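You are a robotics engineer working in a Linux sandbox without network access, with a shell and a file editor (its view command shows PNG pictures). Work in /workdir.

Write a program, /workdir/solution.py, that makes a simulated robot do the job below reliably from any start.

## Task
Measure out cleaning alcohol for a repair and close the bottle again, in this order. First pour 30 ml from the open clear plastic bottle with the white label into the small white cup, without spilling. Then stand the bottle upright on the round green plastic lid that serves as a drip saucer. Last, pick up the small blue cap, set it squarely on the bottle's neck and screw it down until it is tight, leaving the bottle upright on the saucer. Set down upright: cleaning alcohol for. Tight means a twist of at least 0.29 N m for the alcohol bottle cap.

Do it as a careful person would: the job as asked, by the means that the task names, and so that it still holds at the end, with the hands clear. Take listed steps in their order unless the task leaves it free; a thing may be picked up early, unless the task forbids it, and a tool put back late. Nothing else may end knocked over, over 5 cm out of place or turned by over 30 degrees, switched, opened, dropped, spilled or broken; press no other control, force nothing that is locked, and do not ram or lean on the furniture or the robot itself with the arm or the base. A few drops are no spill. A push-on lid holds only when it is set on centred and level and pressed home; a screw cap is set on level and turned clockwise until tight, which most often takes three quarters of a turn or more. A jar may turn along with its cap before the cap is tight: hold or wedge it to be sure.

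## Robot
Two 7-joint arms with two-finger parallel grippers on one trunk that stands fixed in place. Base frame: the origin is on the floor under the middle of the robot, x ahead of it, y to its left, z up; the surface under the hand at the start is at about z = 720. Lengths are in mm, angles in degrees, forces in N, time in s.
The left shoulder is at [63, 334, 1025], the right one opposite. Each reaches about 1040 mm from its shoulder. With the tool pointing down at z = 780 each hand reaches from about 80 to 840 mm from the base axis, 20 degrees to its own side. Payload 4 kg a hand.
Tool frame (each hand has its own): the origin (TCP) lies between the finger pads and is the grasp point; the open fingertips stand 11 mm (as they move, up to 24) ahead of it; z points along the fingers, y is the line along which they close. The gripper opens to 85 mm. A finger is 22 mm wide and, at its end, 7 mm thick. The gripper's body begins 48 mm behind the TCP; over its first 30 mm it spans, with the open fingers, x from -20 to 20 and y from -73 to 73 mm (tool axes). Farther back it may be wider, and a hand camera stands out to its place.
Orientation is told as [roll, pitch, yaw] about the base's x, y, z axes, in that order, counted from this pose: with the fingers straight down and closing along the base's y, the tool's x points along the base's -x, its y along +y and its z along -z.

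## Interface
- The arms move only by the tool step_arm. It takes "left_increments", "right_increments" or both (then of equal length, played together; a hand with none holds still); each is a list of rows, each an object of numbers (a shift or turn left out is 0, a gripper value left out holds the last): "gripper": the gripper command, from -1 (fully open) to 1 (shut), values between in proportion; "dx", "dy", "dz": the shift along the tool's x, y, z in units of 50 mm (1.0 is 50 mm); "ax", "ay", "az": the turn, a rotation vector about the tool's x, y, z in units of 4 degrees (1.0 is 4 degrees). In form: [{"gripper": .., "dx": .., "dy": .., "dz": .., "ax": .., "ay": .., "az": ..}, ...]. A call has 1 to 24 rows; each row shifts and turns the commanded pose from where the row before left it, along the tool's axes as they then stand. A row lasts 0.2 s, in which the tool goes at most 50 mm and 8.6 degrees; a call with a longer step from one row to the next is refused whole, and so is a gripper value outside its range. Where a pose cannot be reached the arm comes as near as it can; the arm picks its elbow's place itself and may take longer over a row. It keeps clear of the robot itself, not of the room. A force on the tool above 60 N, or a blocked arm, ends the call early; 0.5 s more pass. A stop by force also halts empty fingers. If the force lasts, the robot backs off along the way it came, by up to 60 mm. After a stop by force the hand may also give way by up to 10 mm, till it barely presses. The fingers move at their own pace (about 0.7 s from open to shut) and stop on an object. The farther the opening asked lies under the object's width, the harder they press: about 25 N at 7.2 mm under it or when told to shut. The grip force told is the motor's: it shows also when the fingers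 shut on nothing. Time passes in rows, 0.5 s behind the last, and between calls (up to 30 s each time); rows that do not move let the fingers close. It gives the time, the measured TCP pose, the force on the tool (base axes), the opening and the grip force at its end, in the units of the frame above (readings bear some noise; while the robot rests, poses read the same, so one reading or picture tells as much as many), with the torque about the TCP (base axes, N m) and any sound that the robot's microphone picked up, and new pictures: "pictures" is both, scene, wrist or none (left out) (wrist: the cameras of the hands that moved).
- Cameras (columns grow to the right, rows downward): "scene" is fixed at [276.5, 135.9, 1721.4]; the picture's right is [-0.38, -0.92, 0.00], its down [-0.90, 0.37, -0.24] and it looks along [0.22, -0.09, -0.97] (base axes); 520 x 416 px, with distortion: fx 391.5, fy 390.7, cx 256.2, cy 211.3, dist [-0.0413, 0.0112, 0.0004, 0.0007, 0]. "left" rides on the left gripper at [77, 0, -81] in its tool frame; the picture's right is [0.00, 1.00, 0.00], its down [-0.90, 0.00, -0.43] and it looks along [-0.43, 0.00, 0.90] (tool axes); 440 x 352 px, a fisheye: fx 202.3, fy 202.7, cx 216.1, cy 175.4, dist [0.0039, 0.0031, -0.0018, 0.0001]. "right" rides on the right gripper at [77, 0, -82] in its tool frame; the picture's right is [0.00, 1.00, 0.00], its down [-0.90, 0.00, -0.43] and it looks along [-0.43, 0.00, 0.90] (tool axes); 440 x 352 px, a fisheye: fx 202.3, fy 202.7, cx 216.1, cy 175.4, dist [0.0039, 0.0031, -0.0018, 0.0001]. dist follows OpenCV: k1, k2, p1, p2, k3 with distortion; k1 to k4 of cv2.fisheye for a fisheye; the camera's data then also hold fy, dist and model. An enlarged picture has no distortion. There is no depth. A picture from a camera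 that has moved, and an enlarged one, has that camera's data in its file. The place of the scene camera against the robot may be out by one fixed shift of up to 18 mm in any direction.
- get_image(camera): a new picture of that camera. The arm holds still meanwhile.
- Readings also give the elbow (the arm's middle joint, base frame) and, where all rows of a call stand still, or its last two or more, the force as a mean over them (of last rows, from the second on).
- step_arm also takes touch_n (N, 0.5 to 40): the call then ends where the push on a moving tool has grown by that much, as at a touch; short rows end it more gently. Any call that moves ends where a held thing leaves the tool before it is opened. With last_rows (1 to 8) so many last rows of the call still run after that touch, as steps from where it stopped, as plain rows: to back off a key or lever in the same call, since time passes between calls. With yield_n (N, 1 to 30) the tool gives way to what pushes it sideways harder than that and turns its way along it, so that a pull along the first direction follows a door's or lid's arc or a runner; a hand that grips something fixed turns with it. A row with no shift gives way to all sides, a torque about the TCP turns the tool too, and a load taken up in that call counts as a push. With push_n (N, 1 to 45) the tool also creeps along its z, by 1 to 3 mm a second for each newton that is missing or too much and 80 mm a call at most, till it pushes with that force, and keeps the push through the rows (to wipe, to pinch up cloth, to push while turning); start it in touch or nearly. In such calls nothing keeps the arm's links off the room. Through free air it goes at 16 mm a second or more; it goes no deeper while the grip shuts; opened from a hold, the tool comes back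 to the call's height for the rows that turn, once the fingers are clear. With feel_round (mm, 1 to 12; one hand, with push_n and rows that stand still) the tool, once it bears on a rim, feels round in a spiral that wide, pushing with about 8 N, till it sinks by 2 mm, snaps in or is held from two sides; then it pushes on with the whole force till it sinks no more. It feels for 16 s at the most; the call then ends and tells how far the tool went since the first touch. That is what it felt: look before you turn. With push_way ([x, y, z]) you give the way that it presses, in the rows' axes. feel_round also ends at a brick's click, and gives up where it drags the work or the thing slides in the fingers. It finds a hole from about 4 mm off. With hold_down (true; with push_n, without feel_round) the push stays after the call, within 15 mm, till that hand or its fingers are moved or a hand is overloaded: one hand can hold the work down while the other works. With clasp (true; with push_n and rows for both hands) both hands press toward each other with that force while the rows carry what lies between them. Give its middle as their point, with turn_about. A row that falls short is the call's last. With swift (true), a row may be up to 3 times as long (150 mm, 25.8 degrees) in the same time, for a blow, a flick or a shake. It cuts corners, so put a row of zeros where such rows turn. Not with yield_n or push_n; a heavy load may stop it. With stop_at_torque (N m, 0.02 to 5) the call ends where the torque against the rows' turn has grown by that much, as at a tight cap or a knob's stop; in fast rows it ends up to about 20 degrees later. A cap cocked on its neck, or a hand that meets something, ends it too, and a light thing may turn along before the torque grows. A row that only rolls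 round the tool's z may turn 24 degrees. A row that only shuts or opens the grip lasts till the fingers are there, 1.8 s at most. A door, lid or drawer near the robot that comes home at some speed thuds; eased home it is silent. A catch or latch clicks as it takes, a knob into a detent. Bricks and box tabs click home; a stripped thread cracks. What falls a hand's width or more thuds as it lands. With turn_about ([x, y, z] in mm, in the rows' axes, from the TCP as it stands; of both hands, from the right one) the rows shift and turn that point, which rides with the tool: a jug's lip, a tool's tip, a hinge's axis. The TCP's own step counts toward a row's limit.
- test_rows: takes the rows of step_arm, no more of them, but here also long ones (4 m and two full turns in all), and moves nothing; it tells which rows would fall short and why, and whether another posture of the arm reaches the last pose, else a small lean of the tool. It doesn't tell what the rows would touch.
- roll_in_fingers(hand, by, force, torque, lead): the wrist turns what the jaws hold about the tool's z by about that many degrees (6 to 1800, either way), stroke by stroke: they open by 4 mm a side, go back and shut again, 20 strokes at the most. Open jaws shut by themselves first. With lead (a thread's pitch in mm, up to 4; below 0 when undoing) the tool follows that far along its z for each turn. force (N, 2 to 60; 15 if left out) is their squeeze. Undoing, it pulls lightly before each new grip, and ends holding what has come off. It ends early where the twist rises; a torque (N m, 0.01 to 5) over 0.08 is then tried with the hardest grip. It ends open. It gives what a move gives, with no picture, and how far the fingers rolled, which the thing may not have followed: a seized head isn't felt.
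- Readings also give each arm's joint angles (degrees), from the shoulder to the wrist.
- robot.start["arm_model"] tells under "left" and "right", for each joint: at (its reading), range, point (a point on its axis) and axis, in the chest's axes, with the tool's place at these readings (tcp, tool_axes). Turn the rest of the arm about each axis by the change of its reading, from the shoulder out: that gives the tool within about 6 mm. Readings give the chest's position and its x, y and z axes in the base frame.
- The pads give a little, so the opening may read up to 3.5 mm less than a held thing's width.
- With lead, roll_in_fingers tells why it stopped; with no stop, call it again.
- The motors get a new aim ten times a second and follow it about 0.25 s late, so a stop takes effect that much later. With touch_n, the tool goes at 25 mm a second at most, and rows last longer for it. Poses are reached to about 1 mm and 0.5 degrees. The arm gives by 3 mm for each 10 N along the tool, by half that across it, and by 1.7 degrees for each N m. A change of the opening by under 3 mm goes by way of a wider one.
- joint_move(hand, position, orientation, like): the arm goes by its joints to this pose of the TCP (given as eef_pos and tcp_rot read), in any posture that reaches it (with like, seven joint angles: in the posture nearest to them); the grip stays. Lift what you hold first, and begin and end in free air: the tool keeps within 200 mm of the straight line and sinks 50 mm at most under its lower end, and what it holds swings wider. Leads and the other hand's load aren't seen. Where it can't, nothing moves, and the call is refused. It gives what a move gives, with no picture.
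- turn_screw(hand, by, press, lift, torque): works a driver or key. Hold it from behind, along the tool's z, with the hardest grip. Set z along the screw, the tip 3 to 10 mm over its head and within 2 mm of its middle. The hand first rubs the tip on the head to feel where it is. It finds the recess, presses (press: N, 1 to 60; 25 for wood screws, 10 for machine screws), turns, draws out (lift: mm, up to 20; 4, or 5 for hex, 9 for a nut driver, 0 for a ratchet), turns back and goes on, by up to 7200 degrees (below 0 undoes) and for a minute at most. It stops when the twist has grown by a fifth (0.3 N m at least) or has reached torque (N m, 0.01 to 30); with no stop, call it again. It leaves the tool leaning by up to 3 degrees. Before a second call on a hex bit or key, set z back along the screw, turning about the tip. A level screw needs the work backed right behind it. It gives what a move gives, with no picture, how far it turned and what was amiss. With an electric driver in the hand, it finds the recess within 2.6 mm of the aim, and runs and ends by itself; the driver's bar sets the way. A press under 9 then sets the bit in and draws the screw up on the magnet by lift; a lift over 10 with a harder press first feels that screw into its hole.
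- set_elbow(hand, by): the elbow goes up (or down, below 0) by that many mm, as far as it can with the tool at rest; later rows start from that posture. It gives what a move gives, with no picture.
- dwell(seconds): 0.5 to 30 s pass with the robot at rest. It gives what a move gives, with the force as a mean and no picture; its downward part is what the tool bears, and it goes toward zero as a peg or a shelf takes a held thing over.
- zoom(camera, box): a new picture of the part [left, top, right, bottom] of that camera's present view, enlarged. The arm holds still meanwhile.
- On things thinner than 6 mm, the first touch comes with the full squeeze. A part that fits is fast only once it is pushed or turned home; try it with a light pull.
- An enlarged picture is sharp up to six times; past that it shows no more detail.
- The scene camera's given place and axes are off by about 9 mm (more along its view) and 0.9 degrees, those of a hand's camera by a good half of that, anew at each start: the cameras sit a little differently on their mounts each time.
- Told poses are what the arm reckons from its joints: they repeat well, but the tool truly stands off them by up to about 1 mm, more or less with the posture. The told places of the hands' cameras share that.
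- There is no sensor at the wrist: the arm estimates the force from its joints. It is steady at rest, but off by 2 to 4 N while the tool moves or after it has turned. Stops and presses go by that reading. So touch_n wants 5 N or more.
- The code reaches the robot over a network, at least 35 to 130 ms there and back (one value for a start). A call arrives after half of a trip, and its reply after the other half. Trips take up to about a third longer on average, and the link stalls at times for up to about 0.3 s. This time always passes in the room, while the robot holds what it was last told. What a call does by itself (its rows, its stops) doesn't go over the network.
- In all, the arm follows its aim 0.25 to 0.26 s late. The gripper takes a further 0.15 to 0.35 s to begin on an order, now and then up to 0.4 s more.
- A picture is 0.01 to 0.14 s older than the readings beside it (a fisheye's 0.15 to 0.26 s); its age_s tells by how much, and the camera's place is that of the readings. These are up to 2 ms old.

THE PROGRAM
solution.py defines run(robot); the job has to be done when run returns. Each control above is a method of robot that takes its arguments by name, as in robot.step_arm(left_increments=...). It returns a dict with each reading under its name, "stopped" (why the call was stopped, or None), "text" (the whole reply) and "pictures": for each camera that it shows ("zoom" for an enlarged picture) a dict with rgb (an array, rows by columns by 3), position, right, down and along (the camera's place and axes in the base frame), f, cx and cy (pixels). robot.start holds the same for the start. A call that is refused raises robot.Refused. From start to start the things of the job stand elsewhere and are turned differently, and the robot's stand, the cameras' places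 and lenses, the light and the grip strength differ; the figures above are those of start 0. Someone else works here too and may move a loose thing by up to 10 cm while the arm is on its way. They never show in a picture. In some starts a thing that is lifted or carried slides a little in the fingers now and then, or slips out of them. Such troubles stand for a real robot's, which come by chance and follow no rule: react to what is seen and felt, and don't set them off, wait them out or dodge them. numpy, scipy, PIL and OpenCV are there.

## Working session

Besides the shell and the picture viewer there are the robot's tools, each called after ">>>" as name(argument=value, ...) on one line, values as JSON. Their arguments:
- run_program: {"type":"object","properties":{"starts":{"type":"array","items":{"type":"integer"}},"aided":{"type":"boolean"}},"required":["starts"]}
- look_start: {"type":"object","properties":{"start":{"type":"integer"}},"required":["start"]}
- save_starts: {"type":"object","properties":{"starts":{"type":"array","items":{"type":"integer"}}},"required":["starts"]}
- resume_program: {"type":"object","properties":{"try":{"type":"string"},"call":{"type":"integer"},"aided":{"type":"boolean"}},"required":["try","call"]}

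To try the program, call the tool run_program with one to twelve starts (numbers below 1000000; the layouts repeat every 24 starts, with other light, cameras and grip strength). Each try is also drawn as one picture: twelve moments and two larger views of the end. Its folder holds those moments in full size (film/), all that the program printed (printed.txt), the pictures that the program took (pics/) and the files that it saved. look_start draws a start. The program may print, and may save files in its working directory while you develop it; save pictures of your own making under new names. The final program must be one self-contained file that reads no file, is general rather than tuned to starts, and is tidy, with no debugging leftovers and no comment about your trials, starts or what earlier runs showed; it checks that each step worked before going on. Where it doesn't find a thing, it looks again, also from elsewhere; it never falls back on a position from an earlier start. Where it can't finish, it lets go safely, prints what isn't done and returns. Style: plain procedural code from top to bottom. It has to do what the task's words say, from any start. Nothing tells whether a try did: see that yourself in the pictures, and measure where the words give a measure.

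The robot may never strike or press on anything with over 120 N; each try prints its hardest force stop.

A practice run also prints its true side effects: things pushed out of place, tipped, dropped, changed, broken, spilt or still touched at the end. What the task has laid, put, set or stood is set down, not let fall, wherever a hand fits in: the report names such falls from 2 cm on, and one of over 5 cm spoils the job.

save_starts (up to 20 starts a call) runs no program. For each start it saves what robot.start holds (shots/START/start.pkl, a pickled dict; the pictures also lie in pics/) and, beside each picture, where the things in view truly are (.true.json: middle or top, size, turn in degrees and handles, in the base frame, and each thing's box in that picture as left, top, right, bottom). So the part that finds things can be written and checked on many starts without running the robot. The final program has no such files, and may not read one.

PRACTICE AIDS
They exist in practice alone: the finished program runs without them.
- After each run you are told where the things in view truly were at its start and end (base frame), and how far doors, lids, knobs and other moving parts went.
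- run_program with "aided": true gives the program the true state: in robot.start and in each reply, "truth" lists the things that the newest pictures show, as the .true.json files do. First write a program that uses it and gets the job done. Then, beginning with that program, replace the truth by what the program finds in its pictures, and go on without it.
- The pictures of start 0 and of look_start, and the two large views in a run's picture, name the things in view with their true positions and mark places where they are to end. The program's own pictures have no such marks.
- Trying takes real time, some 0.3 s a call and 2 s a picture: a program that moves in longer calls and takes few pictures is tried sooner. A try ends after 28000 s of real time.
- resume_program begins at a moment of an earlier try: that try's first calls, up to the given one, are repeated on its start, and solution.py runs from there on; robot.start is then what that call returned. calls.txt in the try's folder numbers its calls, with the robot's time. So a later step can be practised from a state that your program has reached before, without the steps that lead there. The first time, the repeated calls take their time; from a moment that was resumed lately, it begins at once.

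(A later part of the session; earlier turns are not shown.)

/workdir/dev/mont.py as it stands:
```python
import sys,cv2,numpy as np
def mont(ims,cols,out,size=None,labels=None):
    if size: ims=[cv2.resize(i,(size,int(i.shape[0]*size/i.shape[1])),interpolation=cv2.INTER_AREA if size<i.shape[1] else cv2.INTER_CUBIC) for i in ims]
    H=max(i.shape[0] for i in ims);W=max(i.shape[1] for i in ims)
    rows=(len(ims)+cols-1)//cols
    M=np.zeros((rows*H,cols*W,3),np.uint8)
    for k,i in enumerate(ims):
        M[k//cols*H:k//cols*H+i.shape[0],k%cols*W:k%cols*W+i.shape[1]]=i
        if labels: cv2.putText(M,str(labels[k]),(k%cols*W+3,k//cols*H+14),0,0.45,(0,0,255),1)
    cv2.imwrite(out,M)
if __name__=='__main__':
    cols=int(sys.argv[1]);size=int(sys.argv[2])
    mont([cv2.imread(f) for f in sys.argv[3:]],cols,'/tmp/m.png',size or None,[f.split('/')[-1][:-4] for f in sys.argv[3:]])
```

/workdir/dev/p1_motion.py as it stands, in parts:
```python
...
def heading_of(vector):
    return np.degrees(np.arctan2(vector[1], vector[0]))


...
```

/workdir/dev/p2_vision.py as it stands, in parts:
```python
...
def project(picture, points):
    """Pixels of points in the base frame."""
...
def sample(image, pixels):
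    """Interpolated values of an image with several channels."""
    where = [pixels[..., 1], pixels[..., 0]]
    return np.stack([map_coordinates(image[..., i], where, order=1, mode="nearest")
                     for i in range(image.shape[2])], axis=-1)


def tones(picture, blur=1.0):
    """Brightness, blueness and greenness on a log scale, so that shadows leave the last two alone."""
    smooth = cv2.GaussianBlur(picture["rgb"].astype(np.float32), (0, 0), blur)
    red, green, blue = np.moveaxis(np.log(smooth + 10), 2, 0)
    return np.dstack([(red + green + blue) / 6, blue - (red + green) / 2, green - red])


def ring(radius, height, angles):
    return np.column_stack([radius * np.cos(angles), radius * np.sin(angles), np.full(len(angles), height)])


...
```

```bash
cd /workdir && cat dev/p5_bottle.py && cat dev/t2.py && cat dev/dbg.py && cat dev/core.py && cat dev/show.py && cat dev/traced.txt
```

```text
# ---------------------------------------------------------------- the bottle

def grasp_way(heading, dip, height, behind):
    """Stops on the way to a grip round the standing bottle."""
    stops = [(places["bottle"] - towards(heading) * (behind + back) + UP * (height + up), aim(heading, dip))
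             for back, up in ((105, 90), (55, 10), (0, 0))]
    return [aloft(*stops[0]), *stops]


def lifting_options(hand):
    ahead = outward(hand, places["bottle"])
    for turn in range(-90, 91, 10):
        onward = flat(TABLE_MIDDLE) + UP * TRAVEL_HEIGHT, aim(outward(hand, TABLE_MIDDLE), 15)
        way = grasp_way(ahead + turn, 15, 55, 3)
        yield abs(turn) / 200, [*way, way[1], onward]


def close_on_bottle(options, obstacles):
    for _ in range(3):
        grip = come_near("left", "bottle", options, obstacles, 3)[0]
        move_exactly("left", *grip)
        set_opening("left", 57)
        set_opening("left", 0)
        if holds("left", 49):
            return
        let_go_of_bottle()
    raise RuntimeError("the fingers did not close on the bottle")


def let_go_of_bottle():
    set_opening("left", 57)
    set_opening("left", FULL_OPENING)
    state["grip"] = None
    position, axes = pose("left")
    back = -unit(flat(axes[:, 2]))
    move("left", (position + back * 25 + UP * 25, axes), (position + back * 70 + UP * 90, axes), step=12)


def note_grip(foot, frame):
    position, axes = pose("left")
    state["grip"] = axes.T @ (foot - position), axes.T @ frame


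def held_bottle():
    """The held bottle's foot and axes; their x lies along the hand's heading."""
    position, axes = pose("left")
    return position + axes @ state["grip"][0], axes @ state["grip"][1]


def hand_for(foot, frame):
    axes = frame @ state["grip"][1].T
    return foot - axes @ state["grip"][0], axes


def see_held_bottle():
    """Measure anew how the bottle sits in the fingers."""
    foot, frame = held_bottle()
    picture = close_up("left", foot + frame[:, 2] * 60 - UP * 60, 25, 120)
    found = fit(picture, SHAPES["bottle"], foot, frame, rise=20, lean=10)
    found = fit(picture, SHAPES["bottle"], found["place"], found["axes"], rise=20, lean=10)
    note_grip(found["place"], found["axes"])
    return found


def take_bottle():
    close_on_bottle(lifting_options, lambda: posts("cup"))
    note_grip(places["bottle"], rotation(UP * heading_of(pose("left")[1][:, 2])))


def carrying_options(goal, onward):
    """Ways to carry the upright bottle to a pose of the hand: low, or else over the cup."""
    foot, frame = held_bottle()
    goal_height = (goal[0] + goal[1] @ state["grip"][0])[2]
    for height in CARRY_HEIGHTS:
        lifted = hand_for(flat(foot) + UP * (TABLE + height), rotation(UP * heading_of(frame[:, 0])))
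        yield height / 200, [pose("left"), lifted, (goal[0] + UP * (TABLE + height - goal_height), goal[1]),
                             goal, *onward]


def carry(options, purpose):
    """Carry the bottle by the best of some options, and return what else that option tells."""
    for _, way, *rest in ranked("left", options, posts("cup"))[:12]:
        if in_reach("left", way[1:]):
            move("left", way[1], step=6, turn=2)
            move("left", *way[2:4], step=14, turn=4)
            return rest
    raise RuntimeError(f"the left arm has no free way to {purpose}")


def pouring_pose(heading, side, tilt):
    """The hand's pose with the bottle tilted to one side of the heading, towards the cup."""
    ahead = towards(heading + side)
    tilted = rotation(np.cross(UP, ahead) * tilt)
    back, height = (np.interp(tilt, LIP_WAY[:, 0], column) for column in LIP_WAY.T[1:])
    lip = places["cup"] - ahead * back + UP * height
    return hand_for(lip - tilted @ (ahead * MOUTH_RADIUS + UP * MOUTH_HEIGHT), tilted @ rotation(UP * heading))


def pouring_options():
    for turn in range(-90, 91, 15):
        heading = outward("left", places["cup"]) + turn
        for side in (-78, -62, 62, 78):
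            tilting = [pouring_pose(heading, side, tilt) for tilt in (0, 25, 45, 65, 92)]
            if rate("left", tilting[2:], [])[0] > 0:
                for cost, way in carrying_options(tilting[0], tilting[1:2]):
                    yield cost + abs(turn) / 300 - abs(side) / 200, way, heading, side


def tilt_bottle(heading, side, start, end, turn):
    tilts = np.linspace(start, end, int(abs(end - start) / turn) + 2)[1:]
    move("left", *(pouring_pose(heading, side, tilt) for tilt in tilts))


def run(robot):
    cameras = ("scene", "left", "right")
    state.update(robot=robot, now=robot.start, views={}, grip=None, mounts={c: np.zeros(6) for c in cameras}, doubts={c: 8.0 for c in cameras})
    park('left'); park('right')
    survey('left')
    take_bottle()
    keep('held', f=see_held_bottle(), tilt=0)
    for _ in range(3):
        planned=places['cup']
        heading, side = carry(pouring_options(), 'the cup')
        say('heading', heading, side)
        settle('left','cup')
        if norm(planned-places['cup'])<10: break
    keep('held', f=see_held_bottle(), tilt=0)
    for tilt in (80,82,84,86,88):
        tilt_bottle(heading, side, 0, 72, 5)
        tilt_bottle(heading, side, 72, tilt, 1)
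        keep('pour', pic=robot.get_image(camera='left')['pictures']['left'], tilt=tilt)
        call('dwell', seconds=3)
        say('tilt', tilt, lean_of(held_bottle()[1][:,2]), reading('left','joint angles'))
        keep('pour', pic=robot.get_image(camera='left')['pictures']['left'], tilt=tilt, got=lean_of(held_bottle()[1][:,2]))
        tilt_bottle(heading, side, tilt, 65, 3)
        tilt_bottle(heading, side, 65, 0, 4)
        call('dwell', seconds=2)
        keep('held', f=see_held_bottle(), tilt=tilt)
        sight('left','cup')
        call('dwell', seconds=3)
        keep('held', f=see_held_bottle(), tilt=tilt)
        say('grip', state['grip'][0], turn_between(state['grip'][1], aim(0,15).T))


# ---- development wrapper
import pickle, time, warnings, traceback
np.set_printoptions(precision=1, suppress=True, linewidth=200)
TRUE = {}; LOG = []
_N = {'bottle': 'bottle', 'cup': 'cup', 'lid': 'saucer', 'cap': 'cap'}
CALLS = [0]
def _truth(r):
    for t in r.get('truth', []):
        n = _N.get(t['name'].split()[-1])
        if n:
            new = np.array(t['centre'][:2] + [t['foot_top_z'][0]], float)
            TRUE[n] = new; TRUE[n + '_'] = (t['yaw'], t['tilt'])
def say(*a):
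    with open('log.txt', 'a') as f: print('[%d %.0fs]' % (CALLS[0], state['now']['clock']), *a, file=f)
_call = call
def call(control, **k):
    try:
        r = _call(control, **k)
    except Exception as e:
        CALLS[0] += 1; say('REFUSED', control, str(e)[:200]); raise
    CALLS[0] += 1; _truth(r)
    if r.get('stopped'): say('stopped:', control, r['stopped'][:110])
    if control == 'test_rows' and 'fall short' in r['text']: say('SHORT', r['text'][:300])
    for line in r['text'].splitlines():
        if 'sound' in line: say(line[:150])
    if control == 'roll_in_fingers': say([l for l in r['text'].splitlines() if l.split(':')[0] in ('fingers rolled', 'strokes', 'stopped')], r['right_eef_pos'], r['right_tcp_rot'], r['right_moment'], r['right_opening'])
    return r
def keep(kind, **k):
    LOG.append(dict(kind=kind, n=CALLS[0], truth=dict(TRUE), now={a: b for a, b in state['now'].items() if a != 'pictures'}, **k))
_locate = locate
def locate(picture, shape, guess, reach, rise=0.2):
    f = _locate(picture, shape, guess, reach, rise)
    n = ([k for k in SHAPES if SHAPES[k] is shape] + ['other'])[0]
    say('  fit', n, '%.2f' % f['score'], f['place'], 'd=%d' % norm(f['place'] - picture['position']), 'from guess', (f['place'] - guess)[:2], *(['ERR', f['place'] - TRUE[n]] if n in TRUE else []))
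    keep(n, f=f)
    return f
_true_up = true_up
def true_up(hand, s):
    t = time.time(); r = _true_up(hand, s)
    say('MOUNT', hand, state['mounts'][hand][:3], state['mounts'][hand][3:] * 10, '%.1fs' % (time.time() - t))
    return r
def _trace(name):
    f = globals()[name]
    def g(*a, **k):
        say('>>', name, *[x for x in a if isinstance(x, (str, float, int)) or (isinstance(x, np.ndarray) and x.size < 4)])
        r = f(*a, **k)
        if isinstance(r, (float, int, bool, np.bool_, np.ndarray)): say('<<', name, r if isinstance(r, np.ndarray) else round(float(r), 2))
        return r
    globals()[name] = g
for _n in TRACED.split():
    if _n in globals(): _trace(_n)
_run = run
def run(robot):
    _truth(robot.start)
    try:
        _run(robot)
    except Exception:
        print(traceback.format_exc()[-600:]); say(traceback.format_exc())
    say('END', TRUE)
    pickle.dump(LOG, open('log.pkl', 'wb'))
import glob,pickle,sys,time
for _f in sorted(glob.glob('/workdir/dev/p[0-9]_*.py')): exec(compile(open(_f).read(),_f,'exec'))
sys.path.insert(0,'/workdir/dev')
from mont import mont
np.set_printoptions(precision=2,suppress=True,linewidth=200)
def draw(f,scale=1):
    im=cv2.resize(f['picture']['rgb'][:,:,::-1],None,fx=scale,fy=scale,interpolation=cv2.INTER_CUBIC)
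    for (u,v),w in zip(project(f['picture'],f['place']+f['edges'][0]),f['edges'][3]):
        cv2.circle(im,(int(((u+.5)*scale-.5)*16),int(((v+.5)*scale-.5)*16)),12,(0,0,255) if w>.2 else (0,255,255),-1,cv2.LINE_AA,4)
    return im
NAMES={'bottle':'bottle','cup':'cup','lid':'saucer','cap':'cap'}
import json
def true_places(things):
    return {NAMES[t['name'].split()[-1]]:np.array(t['centre'][:2]+[t['foot_top_z'][0]],float) for t in things if t['name'].split()[-1] in NAMES}
def shot(s):
    d=pickle.load(open(f'/workdir/shots/{s}/start.pkl','rb')); T={}
    for c in ('left','right','scene'): T.update(true_places(json.load(open(f'/workdir/shots/{s}/pics/000_{c}.true.json'))['things']))
    return d,T
def load_pic(f):
    j=json.load(open(f[:-4]+'.json')); j=j.get('camera',j) if isinstance(j.get('camera'),dict) else j
    p={k:(np.array(v) if isinstance(v,list) and k!='dist' else v) for k,v in j.items()}
    p['rgb']=cv2.imread(f)[:,:,::-1].copy(); return p
# usage: show.py rundir cols size kinds|- from to
exec(open('/workdir/dev/core.py').read())
L=pickle.load(open(sys.argv[1]+'/log.pkl','rb')); kinds=sys.argv[4].split(','); a,b=(int(x) for x in (sys.argv[5:7] or (0,9999)))
L=[x for x in L if (kinds==['-'] or x['kind'] in kinds) and a<=x['n']<=b and 'f' in x]
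mont([draw(x['f']) for x in L],int(sys.argv[2]),'/tmp/m.png',int(sys.argv[3]),['%d %s %.2f'%(x['n'],x['kind'],x['f']['score']) for x in L])
survey search take_bottle carry come_near find_again
```

View /workdir/start0/pics/000_scene.png

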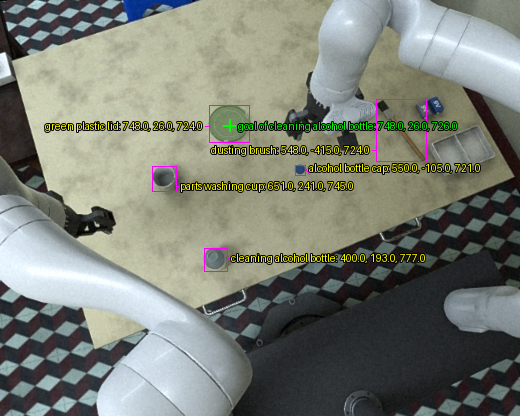

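```bash
cd /workdir && ls runs; ls runs/015*; ls /tmp/*.py; cat /tmp/b.py; cat dev/mont.py; ls runs/009* runs/011*
```

```text
003_start0
004_start0
005_start0
006_start0
007_start0
008_start0
009_start0
010_start0
011_start0
012_start0
013_start0
013_start23
013_start5
013_start6
014_start0
014_start13
014_start20
014_start3
014_start5
014_start6
015_start0
015_start3
015_start5
runs/015_start0:
calls.txt
film
film.png
log.pkl
log.txt
pics
printed.txt
solution.py

runs/015_start3:
calls.txt
film
film.png
log.pkl
log.txt
pics
printed.txt
solution.py

runs/015_start5:
calls.txt
film
film.png
log.pkl
log.txt
pics
printed.txt
solution.py
/tmp/a.py
/tmp/b.py
exec(open('/workdir/dev/core.py').read())
M=np.array([1.2,-.2,3.4,.06,.8,.2]); MR=np.array([1.07,1.61,-2.62,-.03,.23,.07])
d=pickle.load(open(f'runs/009_start0/hold.pkl','rb')); p=trued(d['r']['pictures']['zoom'],M)
b=locate(p,SHAPES['bottle'],np.array([618,13,723.]),6,2); print('bottle',b['place'],b['score']); ims=[draw(b)]
H=rotation(UP*-45)
d=pickle.load(open(f'runs/009_start0/hoverl2.pkl','rb')); p2=trued(d['r']['pictures']['zoom'],M)
d=pickle.load(open(f'runs/009_start0/cap3.pkl','rb')); p3=trued(d['r']['pictures']['zoom'],MR)
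p4=trued(load_pic('runs/011_start0/pics/168_zoom.png'),M)
b4=locate(p4,SHAPES['bottle'],b['place'],1.5,.5); print(b4['place'])
for r in (13.5,):
  for h in (15,15.5,16,16.5,17,17.5,18):
    S=dict(profile=[(r,0),(r,h-.8),(r-.8,h)],rings=[(r,h-.8,False)])
    o=[]
    for p,g in ((p2,b['place']+UP*133),(p3,np.array([549.3,-105.7,755.3])),(p4,b['place']+UP*118)):
        f=locate(p,S,g-UP*h,5,2); f=fit(p,S,f['place'],rise=5,lean=5); o+=['%.2f'%f['score'],(f['place']+UP*h-g)@H,'%.1f'%lean_of(f['axes'][:,2])]
        if h==17: ims.append(draw(f))
    print(r,h,*o)
mont(ims,4,'/tmp/m.png',480)
import sys,cv2,numpy as np
def mont(ims,cols,out,size=None,labels=None):
    if size: ims=[cv2.resize(i,(size,int(i.shape[0]*size/i.shape[1])),interpolation=cv2.INTER_AREA if size<i.shape[1] else cv2.INTER_CUBIC) for i in ims]
    H=max(i.shape[0] for i in ims);W=max(i.shape[1] for i in ims)
    rows=(len(ims)+cols-1)//cols
    M=np.zeros((rows*H,cols*W,3),np.uint8)
    for k,i in enumerate(ims):
        M[k//cols*H:k//cols*H+i.shape[0],k%cols*W:k%cols*W+i.shape[1]]=i
        if labels: cv2.putText(M,str(labels[k]),(k%cols*W+3,k//cols*H+14),0,0.45,(0,0,255),1)
    cv2.imwrite(out,M)
if __name__=='__main__':
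    cols=int(sys.argv[1]);size=int(sys.argv[2])
    mont([cv2.imread(f) for f in sys.argv[3:]],cols,'/tmp/m.png',size or None,[f.split('/')[-1][:-4] for f in sys.argv[3:]])
runs/009_start0:
calls.txt
cap3.pkl
cap3_w.pkl
drag.pkl
drag_w.pkl
film
film.png
hold.pkl
hold_w.pkl
hover.pkl
hover2.pkl
hover2_w.pkl
hover_w.pkl
hoverl.pkl
hoverl2.pkl
hoverl2_w.pkl
hoverl_w.pkl
pics
printed.txt
set.pkl
set_w.pkl
solution.py

runs/011_start0:
calls.txt
film
film.png
pics
printed.txt
push.pkl
push_w.pkl
roll0.pkl
roll0_w.pkl
roll1.pkl
roll1_w.pkl
roll2.pkl
roll2_w.pkl
roll3.pkl
roll3_w.pkl
roll4.pkl
roll4_w.pkl
roll5.pkl
roll5_w.pkl
roll6.pkl
roll6_w.pkl
solution.py
touch.pkl
touch_w.pkl
```

```bash
cd /workdir && sed -i 's/for h in (15,15.5,16,16.5,17,17.5,18)/for h in (12,13,13.5,14,14.5,15)/; s/if h==17/if h==14/' /tmp/b.py && python3 /tmp/b.py; cat runs/011_start0/solution.py | tail -60; cat runs/011_start0/printed.txt | head -60
```

```text
bottle [618.49  13.11 723.35] 0.5297933062287516
[621.41  10.68 723.06]
13.5 12 0.47 [-0.6  -0.41 -0.98] 1.1 0.93 [ 0.   -0.67 -1.14] 3.5 0.71 [-1.06 -0.01  0.25] 0.4
13.5 13 0.65 [-3.26  0.08  0.71] 0.9 0.92 [ 0.02 -0.57  0.65] 0.8 0.87 [-2.67 -0.22  0.74] 0.7
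13.5 13.5 0.74 [-0.71 -0.35  0.52] 1.0 0.93 [-0.02 -0.64  1.2 ] 0.9 0.97 [-1.08 -0.01  0.25] 0.4
13.5 14 0.74 [ 1.36 -0.1   0.39] 0.9 0.92 [-0.02 -0.67  1.9 ] 2.0 0.96 [-0.   -0.01 -0.07] 0.3
13.5 14.5 0.76 [3.87 0.35 0.21] 0.7 0.92 [-0.03 -0.67  2.58] 3.0 0.72 [-1.   -0.01  0.23] 0.3
13.5 15 0.70 [ 6.37  0.89 -0.03] 0.4 0.92 [-0.14 -0.94  2.66] 3.9 0.83 [ 1.13  0.07 -0.15] 2.4
    t = r['truth']
    if isinstance(t, dict): t = t.get('things', t)
    for a in t:
        if a['name'].endswith(word): return a
import warnings; warnings.filterwarnings('ignore')
def turn(axis, deg):
    return Rot.from_rotvec(np.asarray(axis,float)*np.radians(deg)).as_matrix()
def fk(model, q):
    R, t = np.eye(3), np.array([0,0,1024.8])
    pts, axs = [], []
    for p, a, d in zip(np.array(model['point']), np.array(model['axis']), np.radians(np.array(q)-model['at'])):
        pts.append(R@p+t); axs.append(R@a)
        Q = cv2.Rodrigues(a*d)[0]
        t = t + R@(p-Q@p); R = R@Q
    return R@model['tcp']+t, R@np.array(model['tool_axes']).T, np.array(pts), np.array(axs)
def ik(model, p, R, q):
    q = np.array(q, float)
    for i in range(40):
        p0, R0, pts, axs = fk(model, q)
        e = np.r_[(p-p0)/300, cv2.Rodrigues(R@R0.T)[0].ravel()]
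        J = np.vstack([np.cross(axs, p0-pts).T/300, axs.T])
        Ji = J.T@np.linalg.inv(J@J.T+1e-3*np.eye(6))
        pull = -np.radians(q)*np.array([0,0,.3,0,.02,.02,.02])*(i<30)
        d = Ji@e+pull-Ji@J@pull
        q += np.degrees(d/max(1, np.abs(d).max()/.4))
    return q, np.linalg.norm(e)*300
def jml(robot, hand, p, R):
    q, e = ik(MODEL[hand], np.array(p,float), R, [20,50,0,90,0,-20,0])
    print('ik', np.round(q), round(e,1))
    return jm(robot, hand, p, R, q)
def path(robot, hand, poses, **kw):
    p0, R0 = pose(hand); rows=[]
    for p, R in poses:
        rows.append(dict(zip(['dx','dy','dz','ax','ay','az'], map(float, [*(R0.T@(p-p0)/50), *(Rot.from_matrix(R0.T@R).as_rotvec(degrees=True)/4)]))))
        p0, R0 = p, R
    for i in range(0, len(rows), 24):
        r = note(robot.step_arm(**{hand+'_increments': rows[i:i+24]}, **kw))
        if r['stopped']:
            print('STOPPED', r['stopped'][:90]); break
    return r
MODEL = {'left': {'at': [34.2, 27.18, 65.09, 88.75, -24.89, 79.91, -147.19], 'range': [[-175.0, 175.0], [-126.0, 126.0], [-175.0, 175.0], [2.0, 145.0], [-175.0, 175.0], [-117.0, 117.0], [-175.0, 175.0]], 'point': [[60.0, 330.0, -128.4], [63.0, 334.4, 0.0], [146.1, 285.7, 187.1], [228.3, 226.6, 371.7], [403.6, 332.7, 333.0], [491.4, 389.1, 314.7], [491.8, 389.1, 147.2]], 'axis': [[0.0, 0.0, -1.0], [0.5621, 0.8271, 0.0], [0.3778, -0.2567, 0.8896], [-0.4305, 0.8019, 0.4143], [0.8278, 0.5338, -0.1729], [-0.542, 0.8404, -0.0003], [0.0021, 0.001, -1.0]], 'slides': [False, False, False, False, False, False, False], 'tcp': [492.1, 389.3, 5.2], 'tool_axes': [[-1.0, -0.0002, -0.0021], [-0.0002, 1.0, 0.001], [0.0021, 0.001, -1.0]]}, 'right': {'at': [8.35, 34.7, -32.66, 68.4, 18.12, 81.79, 141.22], 'range': [[-175.0, 175.0], [-126.0, 126.0], [-175.0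, 175.0], [2.0, 145.0], [-175.0, 175.0], [-117.0, 117.0], [-175.0, 175.0]], 'point': [[60.0, -330.0, -128.4], [60.8, -335.3, 0.0], [180.2, -324.2, 173.0], [295.1, -301.9, 347.9], [452.3, -167.8, 320.0], [533.9, -101.9, 304.9], [533.8, -101.9, 137.5]], 'axis': [[0.0, 0.0, 1.0], [-0.1452, 0.9894, 0.0], [-0.5633, -0.0827, -0.8221], [-0.5612, 0.7686, 0.3072], [-0.7713, -0.6203, 0.1429], [-0.6268, 0.7792, -0.0007], [-0.0004, 0.0006, 1.0]], 'slides': [False, False, False, False, False, False, False], 'tcp': [533.9, -102.0, -4.6], 'tool_axes': [[-1.0, -0.0005, -0.0003], [-0.0005, 1.0, -0.0006], [0.0004, -0.0006, -1.0]]}}
def look(robot, name, cam, P, half):
    r = robot.get_image(camera=cam)
    keep(name+'_w', r)
    return keep(name, zoom_at(robot, cam, r['pictures'][cam], P, half))
def extra(r):
    return [l for l in r['text'].split('\n') if not l.startswith(('left_','right_','chest','clock'))]
def st(robot, name, r, pic=True):
    note(r)
    print(name, r['clock'], r['right_eef_pos'], r['right_tcp_rot'], 'o', r['right_opening'], r['right_grasp_force'], 'F', r['right_force'], 'M', r['right_moment'], r['left_moment'], extra(r))
    if pic:
        t = look(robot, name, 'left', np.array([618,13,838.]), 25); c=truth(t,'cap'); b=truth(t,'bottle')
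        print('    ', c and (c['centre'], c['yaw'], c['tilt'], c['foot_top_z']), b['centre'], b['yaw'], b['tilt'])
def run(robot):
    note(robot.start)
    Z = np.array([0,0,1.]); B=np.array([618,13,723.]); R = aim(-45, 90)
    r = go(robot, 'right', B+Z*130, R, step=1.1, touch_n=6); st(robot,'touch',r)
    r = robot.step_arm(right_increments=[{}]*4, push_n=5); st(robot,'push',r)
    for k in range(7):
        r = robot.roll_in_fingers(hand='right', by=120, force=15, torque=0.35, lead=3); st(robot,'roll%d'%k,r)
STOPPED stopped in row 16 (right hand): the force on the tool changed by as much as was asked; the
go right [618.  13. 853.] err [ 0.1 -0.2 12. ] [-0.  -0.1 -0.2] F [-1.7, -0.1, -0.1] q [36.1, 56.8, 13.2, 48.7, -11.5, 75.6, -70.7] t 166.2
touch 166.2 [618.1, 12.8, 865.0] [0.0, -0.1, 135.2] o 27.6 13.5 F [-1.7, -0.1, -0.1] M [0.03, -0.25, 0.06] [0.04, -0.03, 0.07] ["right joints allow a turn about the tool's z of: [120.0, -270.0]", "stopped in row 16 (right hand): the force on the tool changed by as much as was asked; the commanded pose now lies on the row's line, as far along as the tool got"]
     ([618.0, 13.0, 843.0], 20.0, 1, [841.0, 844.0]) [617.0, 13.0, 781.0] 31.0 1
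push 167.7 [618.1, 13.0, 865.0] [0.0, -0.1, 135.2] o 27.6 13.4 F [-3.0, -1.5, 5.3] M [0.07, -0.17, 0.06] [0.16, 0.12, 0.09] ["right joints allow a turn about the tool's z of: [120.0, -270.0]"]
     ([618.0, 14.0, 843.0], 20.0, 1, [841.0, 844.0]) [617.0, 13.0, 781.0] 31.0 1
roll0 190.3 [617.8, 13.6, 864.3] [-0.1, -0.1, 135.2] o 41.6 0.0 F [-0.4, -0.2, -1.8] M [0.16, 0.03, -0.23] [0.34, -0.01, 0.1] ['fingers rolled: 120.0', 'strokes: 3']
     ([618.0, 13.0, 841.0], -103.0, 0, [840.0, 843.0]) [617.0, 13.0, 780.0] 31.0 0
roll1 214.0 [617.2, 13.7, 862.6] [-0.3, 0.3, 71.8] o 40.1 0.0 F [0.3, -1.5, 0.7] M [0.27, 0.07, -0.25] [0.15, -0.1, 0.09] ['fingers rolled: 120.0', 'strokes: 3']
     ([618.0, 13.0, 840.0], 134.0, 0, [838.0, 841.0]) [617.0, 14.0, 780.0] 31.0 0
roll2 237.6 [617.3, 14.3, 862.1] [-0.9, 0.3, 57.1] o 41.2 0.1 F [0.5, -1.9, -0.5] M [0.43, -0.13, -0.04] [0.18, -0.05, 0.14] ['fingers rolled: 11.0', 'strokes: 2', 'stopped: the twist at the wrist rose to the torque asked for']
     ([618.0, 13.0, 840.0], 117.0, 0, [838.0, 841.0]) [617.0, 13.0, 780.0] 32.0 0
roll3 264.1 [617.0, 14.9, 862.8] [-1.7, 0.7, 111.8] o 41.6 0.1 F [-1.2, -0.3, -1.8] M [0.1, -0.29, -0.14] [0.48, 0.12, 0.07] ['fingers rolled: 2.0', 'strokes: 2', 'stopped: the twist at the wrist rose to the torque asked for']
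     ([618.0, 13.0, 840.0], 116.0, 0, [838.0, 841.0]) [617.0, 14.0, 780.0] 32.0 0
roll4 283.5 [616.0, 16.1, 865.3] [-1.8, 0.0, 95.2] o 40.1 0.0 F [0.2, -0.4, -0.4] M [0.1, -0.06, -0.13] [0.24, 0.18, -0.26] ['fingers rolled: 2.0', 'strokes: 2', 'stopped: the twist at the wrist rose to the torque asked for']
     ([618.0, 13.0, 840.0], 116.0, 1, [838.0, 841.0]) [617.0, 13.0, 781.0] 32.0 1
roll5 285.9 [616.0, 16.1, 865.4] [-1.8, 0.0, 95.2] o 0.0 20.2 F [0.8, -0.3, -0.6] M [0.01, 0.08, -0.01] [0.29, 0.03, 0.08] ['fingers rolled: 0.0', 'strokes: 0', 'stopped: the jaws are shut, and hold nothing']
     ([618.0, 13.0, 840.0], 116.0, 1, [838.0, 841.0]) [617.0, 13.0, 781.0] 32.0 1
roll6 288.0 [616.0, 16.1, 865.4] [-1.8, 0.0, 95.2] o 0.0 20.7 F [1.0, 0.0, -0.6] M [-0.02, 0.09, -0.02] [0.32, 0.0, 0.06] ['fingers rolled: 0.0', 'strokes: 0', 'stopped: the jaws are shut, and hold nothing']
     ([618.0, 13.0, 840.0], 116.0, 1, [838.0, 841.0]) [617.0, 13.0, 781.0] 32.0 1
```

View /tmp/m.png

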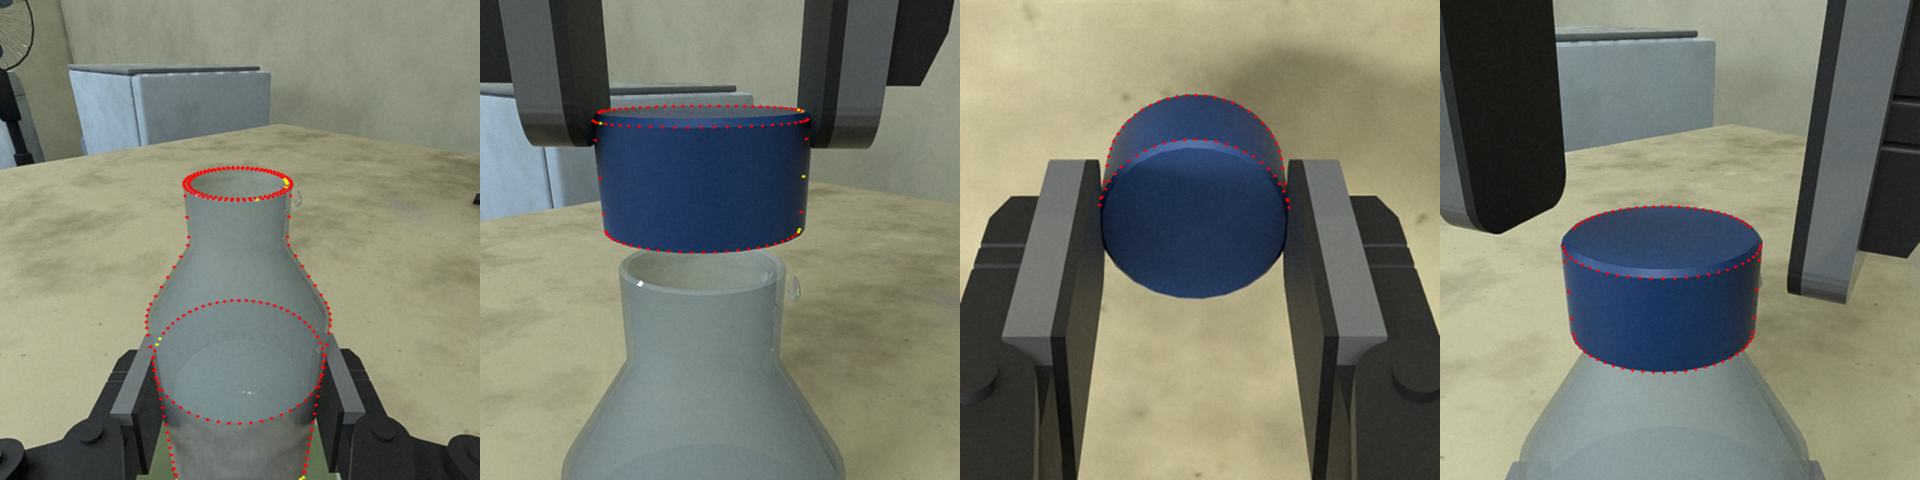

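```bash
cd /workdir && cat /tmp/a.py | head -60; grep -v fit runs/015_start5/log.txt | head -40
cat > /tmp/c.py <<'E'
exec(open('/workdir/dev/core.py').read())
def level_profile(found):
    picture, place = found["picture"], found["place"]
    heights = np.arange(-1, 42, 0.25)
    radii = 23.1+0.102*heights
    angles = np.radians(heading_of(place - picture["position"])) + np.linspace(-0.5, 0.5, 41)
    wall = place + np.array([ring(r, h, angles) for r, h in zip(radii, heights)])
    values = sample(tones(picture, 1.5), project(picture, wall))
    steps = values[6:]-values[:-6]
    return heights[3:-3], np.median(steps,axis=1)
ims=[]
for s in (0,3,5):
    L=pickle.load(open(f'runs/015_start{s}/log.pkl','rb'))
    for x in L:
        if x['kind']=='cup' and norm(x['f']['place']-x['f']['picture']['position'])<260:
            h,st=level_profile(x['f'])
            sc=-st[:,1]-st[:,2]
            i=sc.argmax(); rest=sc[np.abs(h-h[i])>3]
            print(s,x['n'],'%.2f'%x['f']['score'],h[i],st[i]*100,'%.1f'%(100*rest.max()), h[np.abs(h-h[i])>3][rest.argmax()])
            ims.append(x['f']['picture']['rgb'][:,:,::-1])
    ims.append([x for x in L if x['kind']=='pour'][-3]['pic']['rgb'][:,:,::-1])
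mont(ims,7,'/tmp/m.png',280)
E
python3 /tmp/c.py
```

```text
exec(open('/workdir/dev/core.py').read())
ims=[];OUT=[]
for s in (3,0,5):
    L=pickle.load(open(f'runs/015_start{s}/log.pkl','rb'))
    state['grip']=(aim(0,15).T@[3,0,-55],aim(0,15).T)
    for x in L:
        if x['kind']!='held': continue
        state['now']=x['now']; p=x['f']['picture']; t0=time.time()
        f=locate_in_fingers(p,SHAPES['bottle'],*held_bottle(),pose('left')[1],(15,0,18),range(-15,16,3)); t=time.time()-t0
        note_grip(f['place'],f['axes']); x['f']=f; x['s']=s; OUT.append(x)
        eye=p['position']-f['place']; b=np.arctan2(eye[1],eye[0])+np.pi+np.linspace(-1,1,60)
        zs=np.arange(15,62,.25)
        pts=f['place']+zs[:,None,None]*f['axes'][:,2]+ring(23.3,0,b)
        v=sample(tones(p,.7),project(p,pts)); sl=np.mean(np.clip(np.gradient(v,axis=0)*4,-.02,.02),axis=1); m=norm(sl,axis=1)
        pk=sorted([(round(m[i]*1000),zs[i]) for i in range(1,len(zs)-1) if m[i]>m[i-1] and m[i]>m[i+1]])[::-1][:3]
        print(s,x['tilt'],'%.0fs'%x['now']['clock'],'%.2f'%f['score'],'tcp in bottle',-state['grip'][1].T@state['grip'][0],'turn',turn_between(aim(0,15).T,state['grip'][1]),'true tilt',x['truth']['bottle_'][1],'lean %.1f'%lean_of(f['axes'][:,2]),'%.1fs'%t,[(a,float(b)) for a,b in pk])
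        if s==3: ims.append(draw(f))
pickle.dump(OUT,open('/tmp/held.pkl','wb'))
mont(ims,6,'/tmp/m.png',330)
[2 15s] >> survey left
[4 20s] >> search left bottle [680.  60. 720.]
[7 20s] >> search left cup [680.  60. 720.]
[8 20s] >> search left saucer [680.  60. 720.]
[9 20s] >> search left cap [680.  60. 720.]
[13 31s] >> search left bottle [680.  60. 720.]
[17 31s] >> search left cup [680.  60. 720.]
[24 42s] >> search left bottle [680.  60. 720.]
[27 42s] >> search left cup [680.  60. 720.]
[38 57s] MOUNT left [-2.3 -3.3 -7.7] [-0.9  2.  -2.5] 0.2s
[38 57s] >> take_bottle
[38 57s] >> come_near left bottle 3
[59 81s] >> carry the cup
[66 90s] heading -31.22555076526779 -62
[75 102s] tilt 80 79.95356516660203 [7.5, 56.5, 13.4, 126.9, -2.6, -61.8, 74.2]
[84 115s] grip [-52.4   0.1  16.3] [-0.1  1.6 -0. ]
[89 126s] tilt 82 82.03098715318887 [10.6, 57.1, 15.2, 126.6, -6.0, -61.6, 75.1]
[98 139s] grip [-52.5   0.1  16.1] [-0.   1.7 -0. ]
[103 150s] tilt 84 83.7898850361782 [11.7, 57.2, 15.1, 126.5, -8.2, -61.6, 77.2]
[112 163s] grip [-51.7  -0.   16.2] [-0.2  4.1 -0. ]
[117 174s] tilt 86 86.06254914633685 [17.3, 57.7, 18.7, 125.5, -14.2, -58.4, 77.8]
[126 187s] grip [-55.6   0.3  18.6] [-0.1  4.  -0. ]
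[131 199s] tilt 88 87.87154255277957 [17.5, 58.0, 17.1, 125.8, -16.9, -60.2, 81.1]
[140 212s] grip [-55.4   0.7  18.4] [ 0.  4. -0.]
[140 212s] END {'bottle': array([665., 415., 736.]), 'bottle_': (-32.0, 1), 'cup': array([660., 317., 720.]), 'cup_': (6.0, 0), 'saucer': array([703., 170., 720.]), 'saucer_': (107.0, 0), 'cap': array([500.,  30., 720.]), 'cap_': (90.0, 0)}
0 61 0.61 20.0 [ 0.89 -0.16 -0.14] 0.3 3.0
0 63 0.55 5.75 [ 0.36 -0.12 -0.18] 0.2 21.25
0 65 0.62 7.0 [ 0.29 -0.15 -0.19] 0.3 25.75
0 67 0.60 18.25 [ 0.31 -0.08 -0.29] 0.3 24.25
0 80 0.62 7.0 [ 0.14  0.01 -0.31] 0.3 21.25
0 94 0.65 6.5 [ 6.66 -5.   -5.59] 0.3 39.5
0 108 0.63 6.75 [ 6.92 -4.77 -5.4 ] 0.3 39.25
0 122 0.63 17.25 [ 7.11 -4.99 -6.04] 0.4 28.0
0 136 0.62 22.5 [ 8.98 -5.49 -6.34] 0.2 28.75
3 64 0.57 4.75 [ 0.21 -0.38 -0.11] 0.5 19.75
3 66 0.57 16.0 [ 0.26 -0.37 -0.11] 0.4 38.25
3 79 0.58 4.0 [ 0.03 -0.07 -0.41] 0.4 11.25
3 93 0.56 12.75 [ 0.17 -0.39 -0.24] 0.6 -0.25
3 107 0.56 5.25 [ 3.93 -4.14 -4.13] 0.5 16.0
3 121 0.57 15.0 [ 4.77 -4.84 -5.08] 0.7 1.0
3 135 0.56 14.75 [ 5.02 -4.49 -4.48] 0.5 3.75
5 67 0.64 33.0 [ 1.6  -0.17 -0.27] 0.4 28.75
5 69 0.62 4.0 [ 0.62 -0.17 -0.33] 0.3 16.0
5 82 0.64 7.5 [ 0.38 -0.29 -0.27] 0.5 14.0
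5 96 0.63 5.75 [ 6.24 -4.3  -4.96] 0.6 9.0
5 110 0.66 11.0 [ 6.29 -4.62 -5.26] 0.5 17.5
5 124 0.66 17.25 [ 6.73 -4.49 -5.37] 0.3 2.75
5 138 0.66 22.5 [ 9.33 -4.97 -5.87] 0.5 7.5
```

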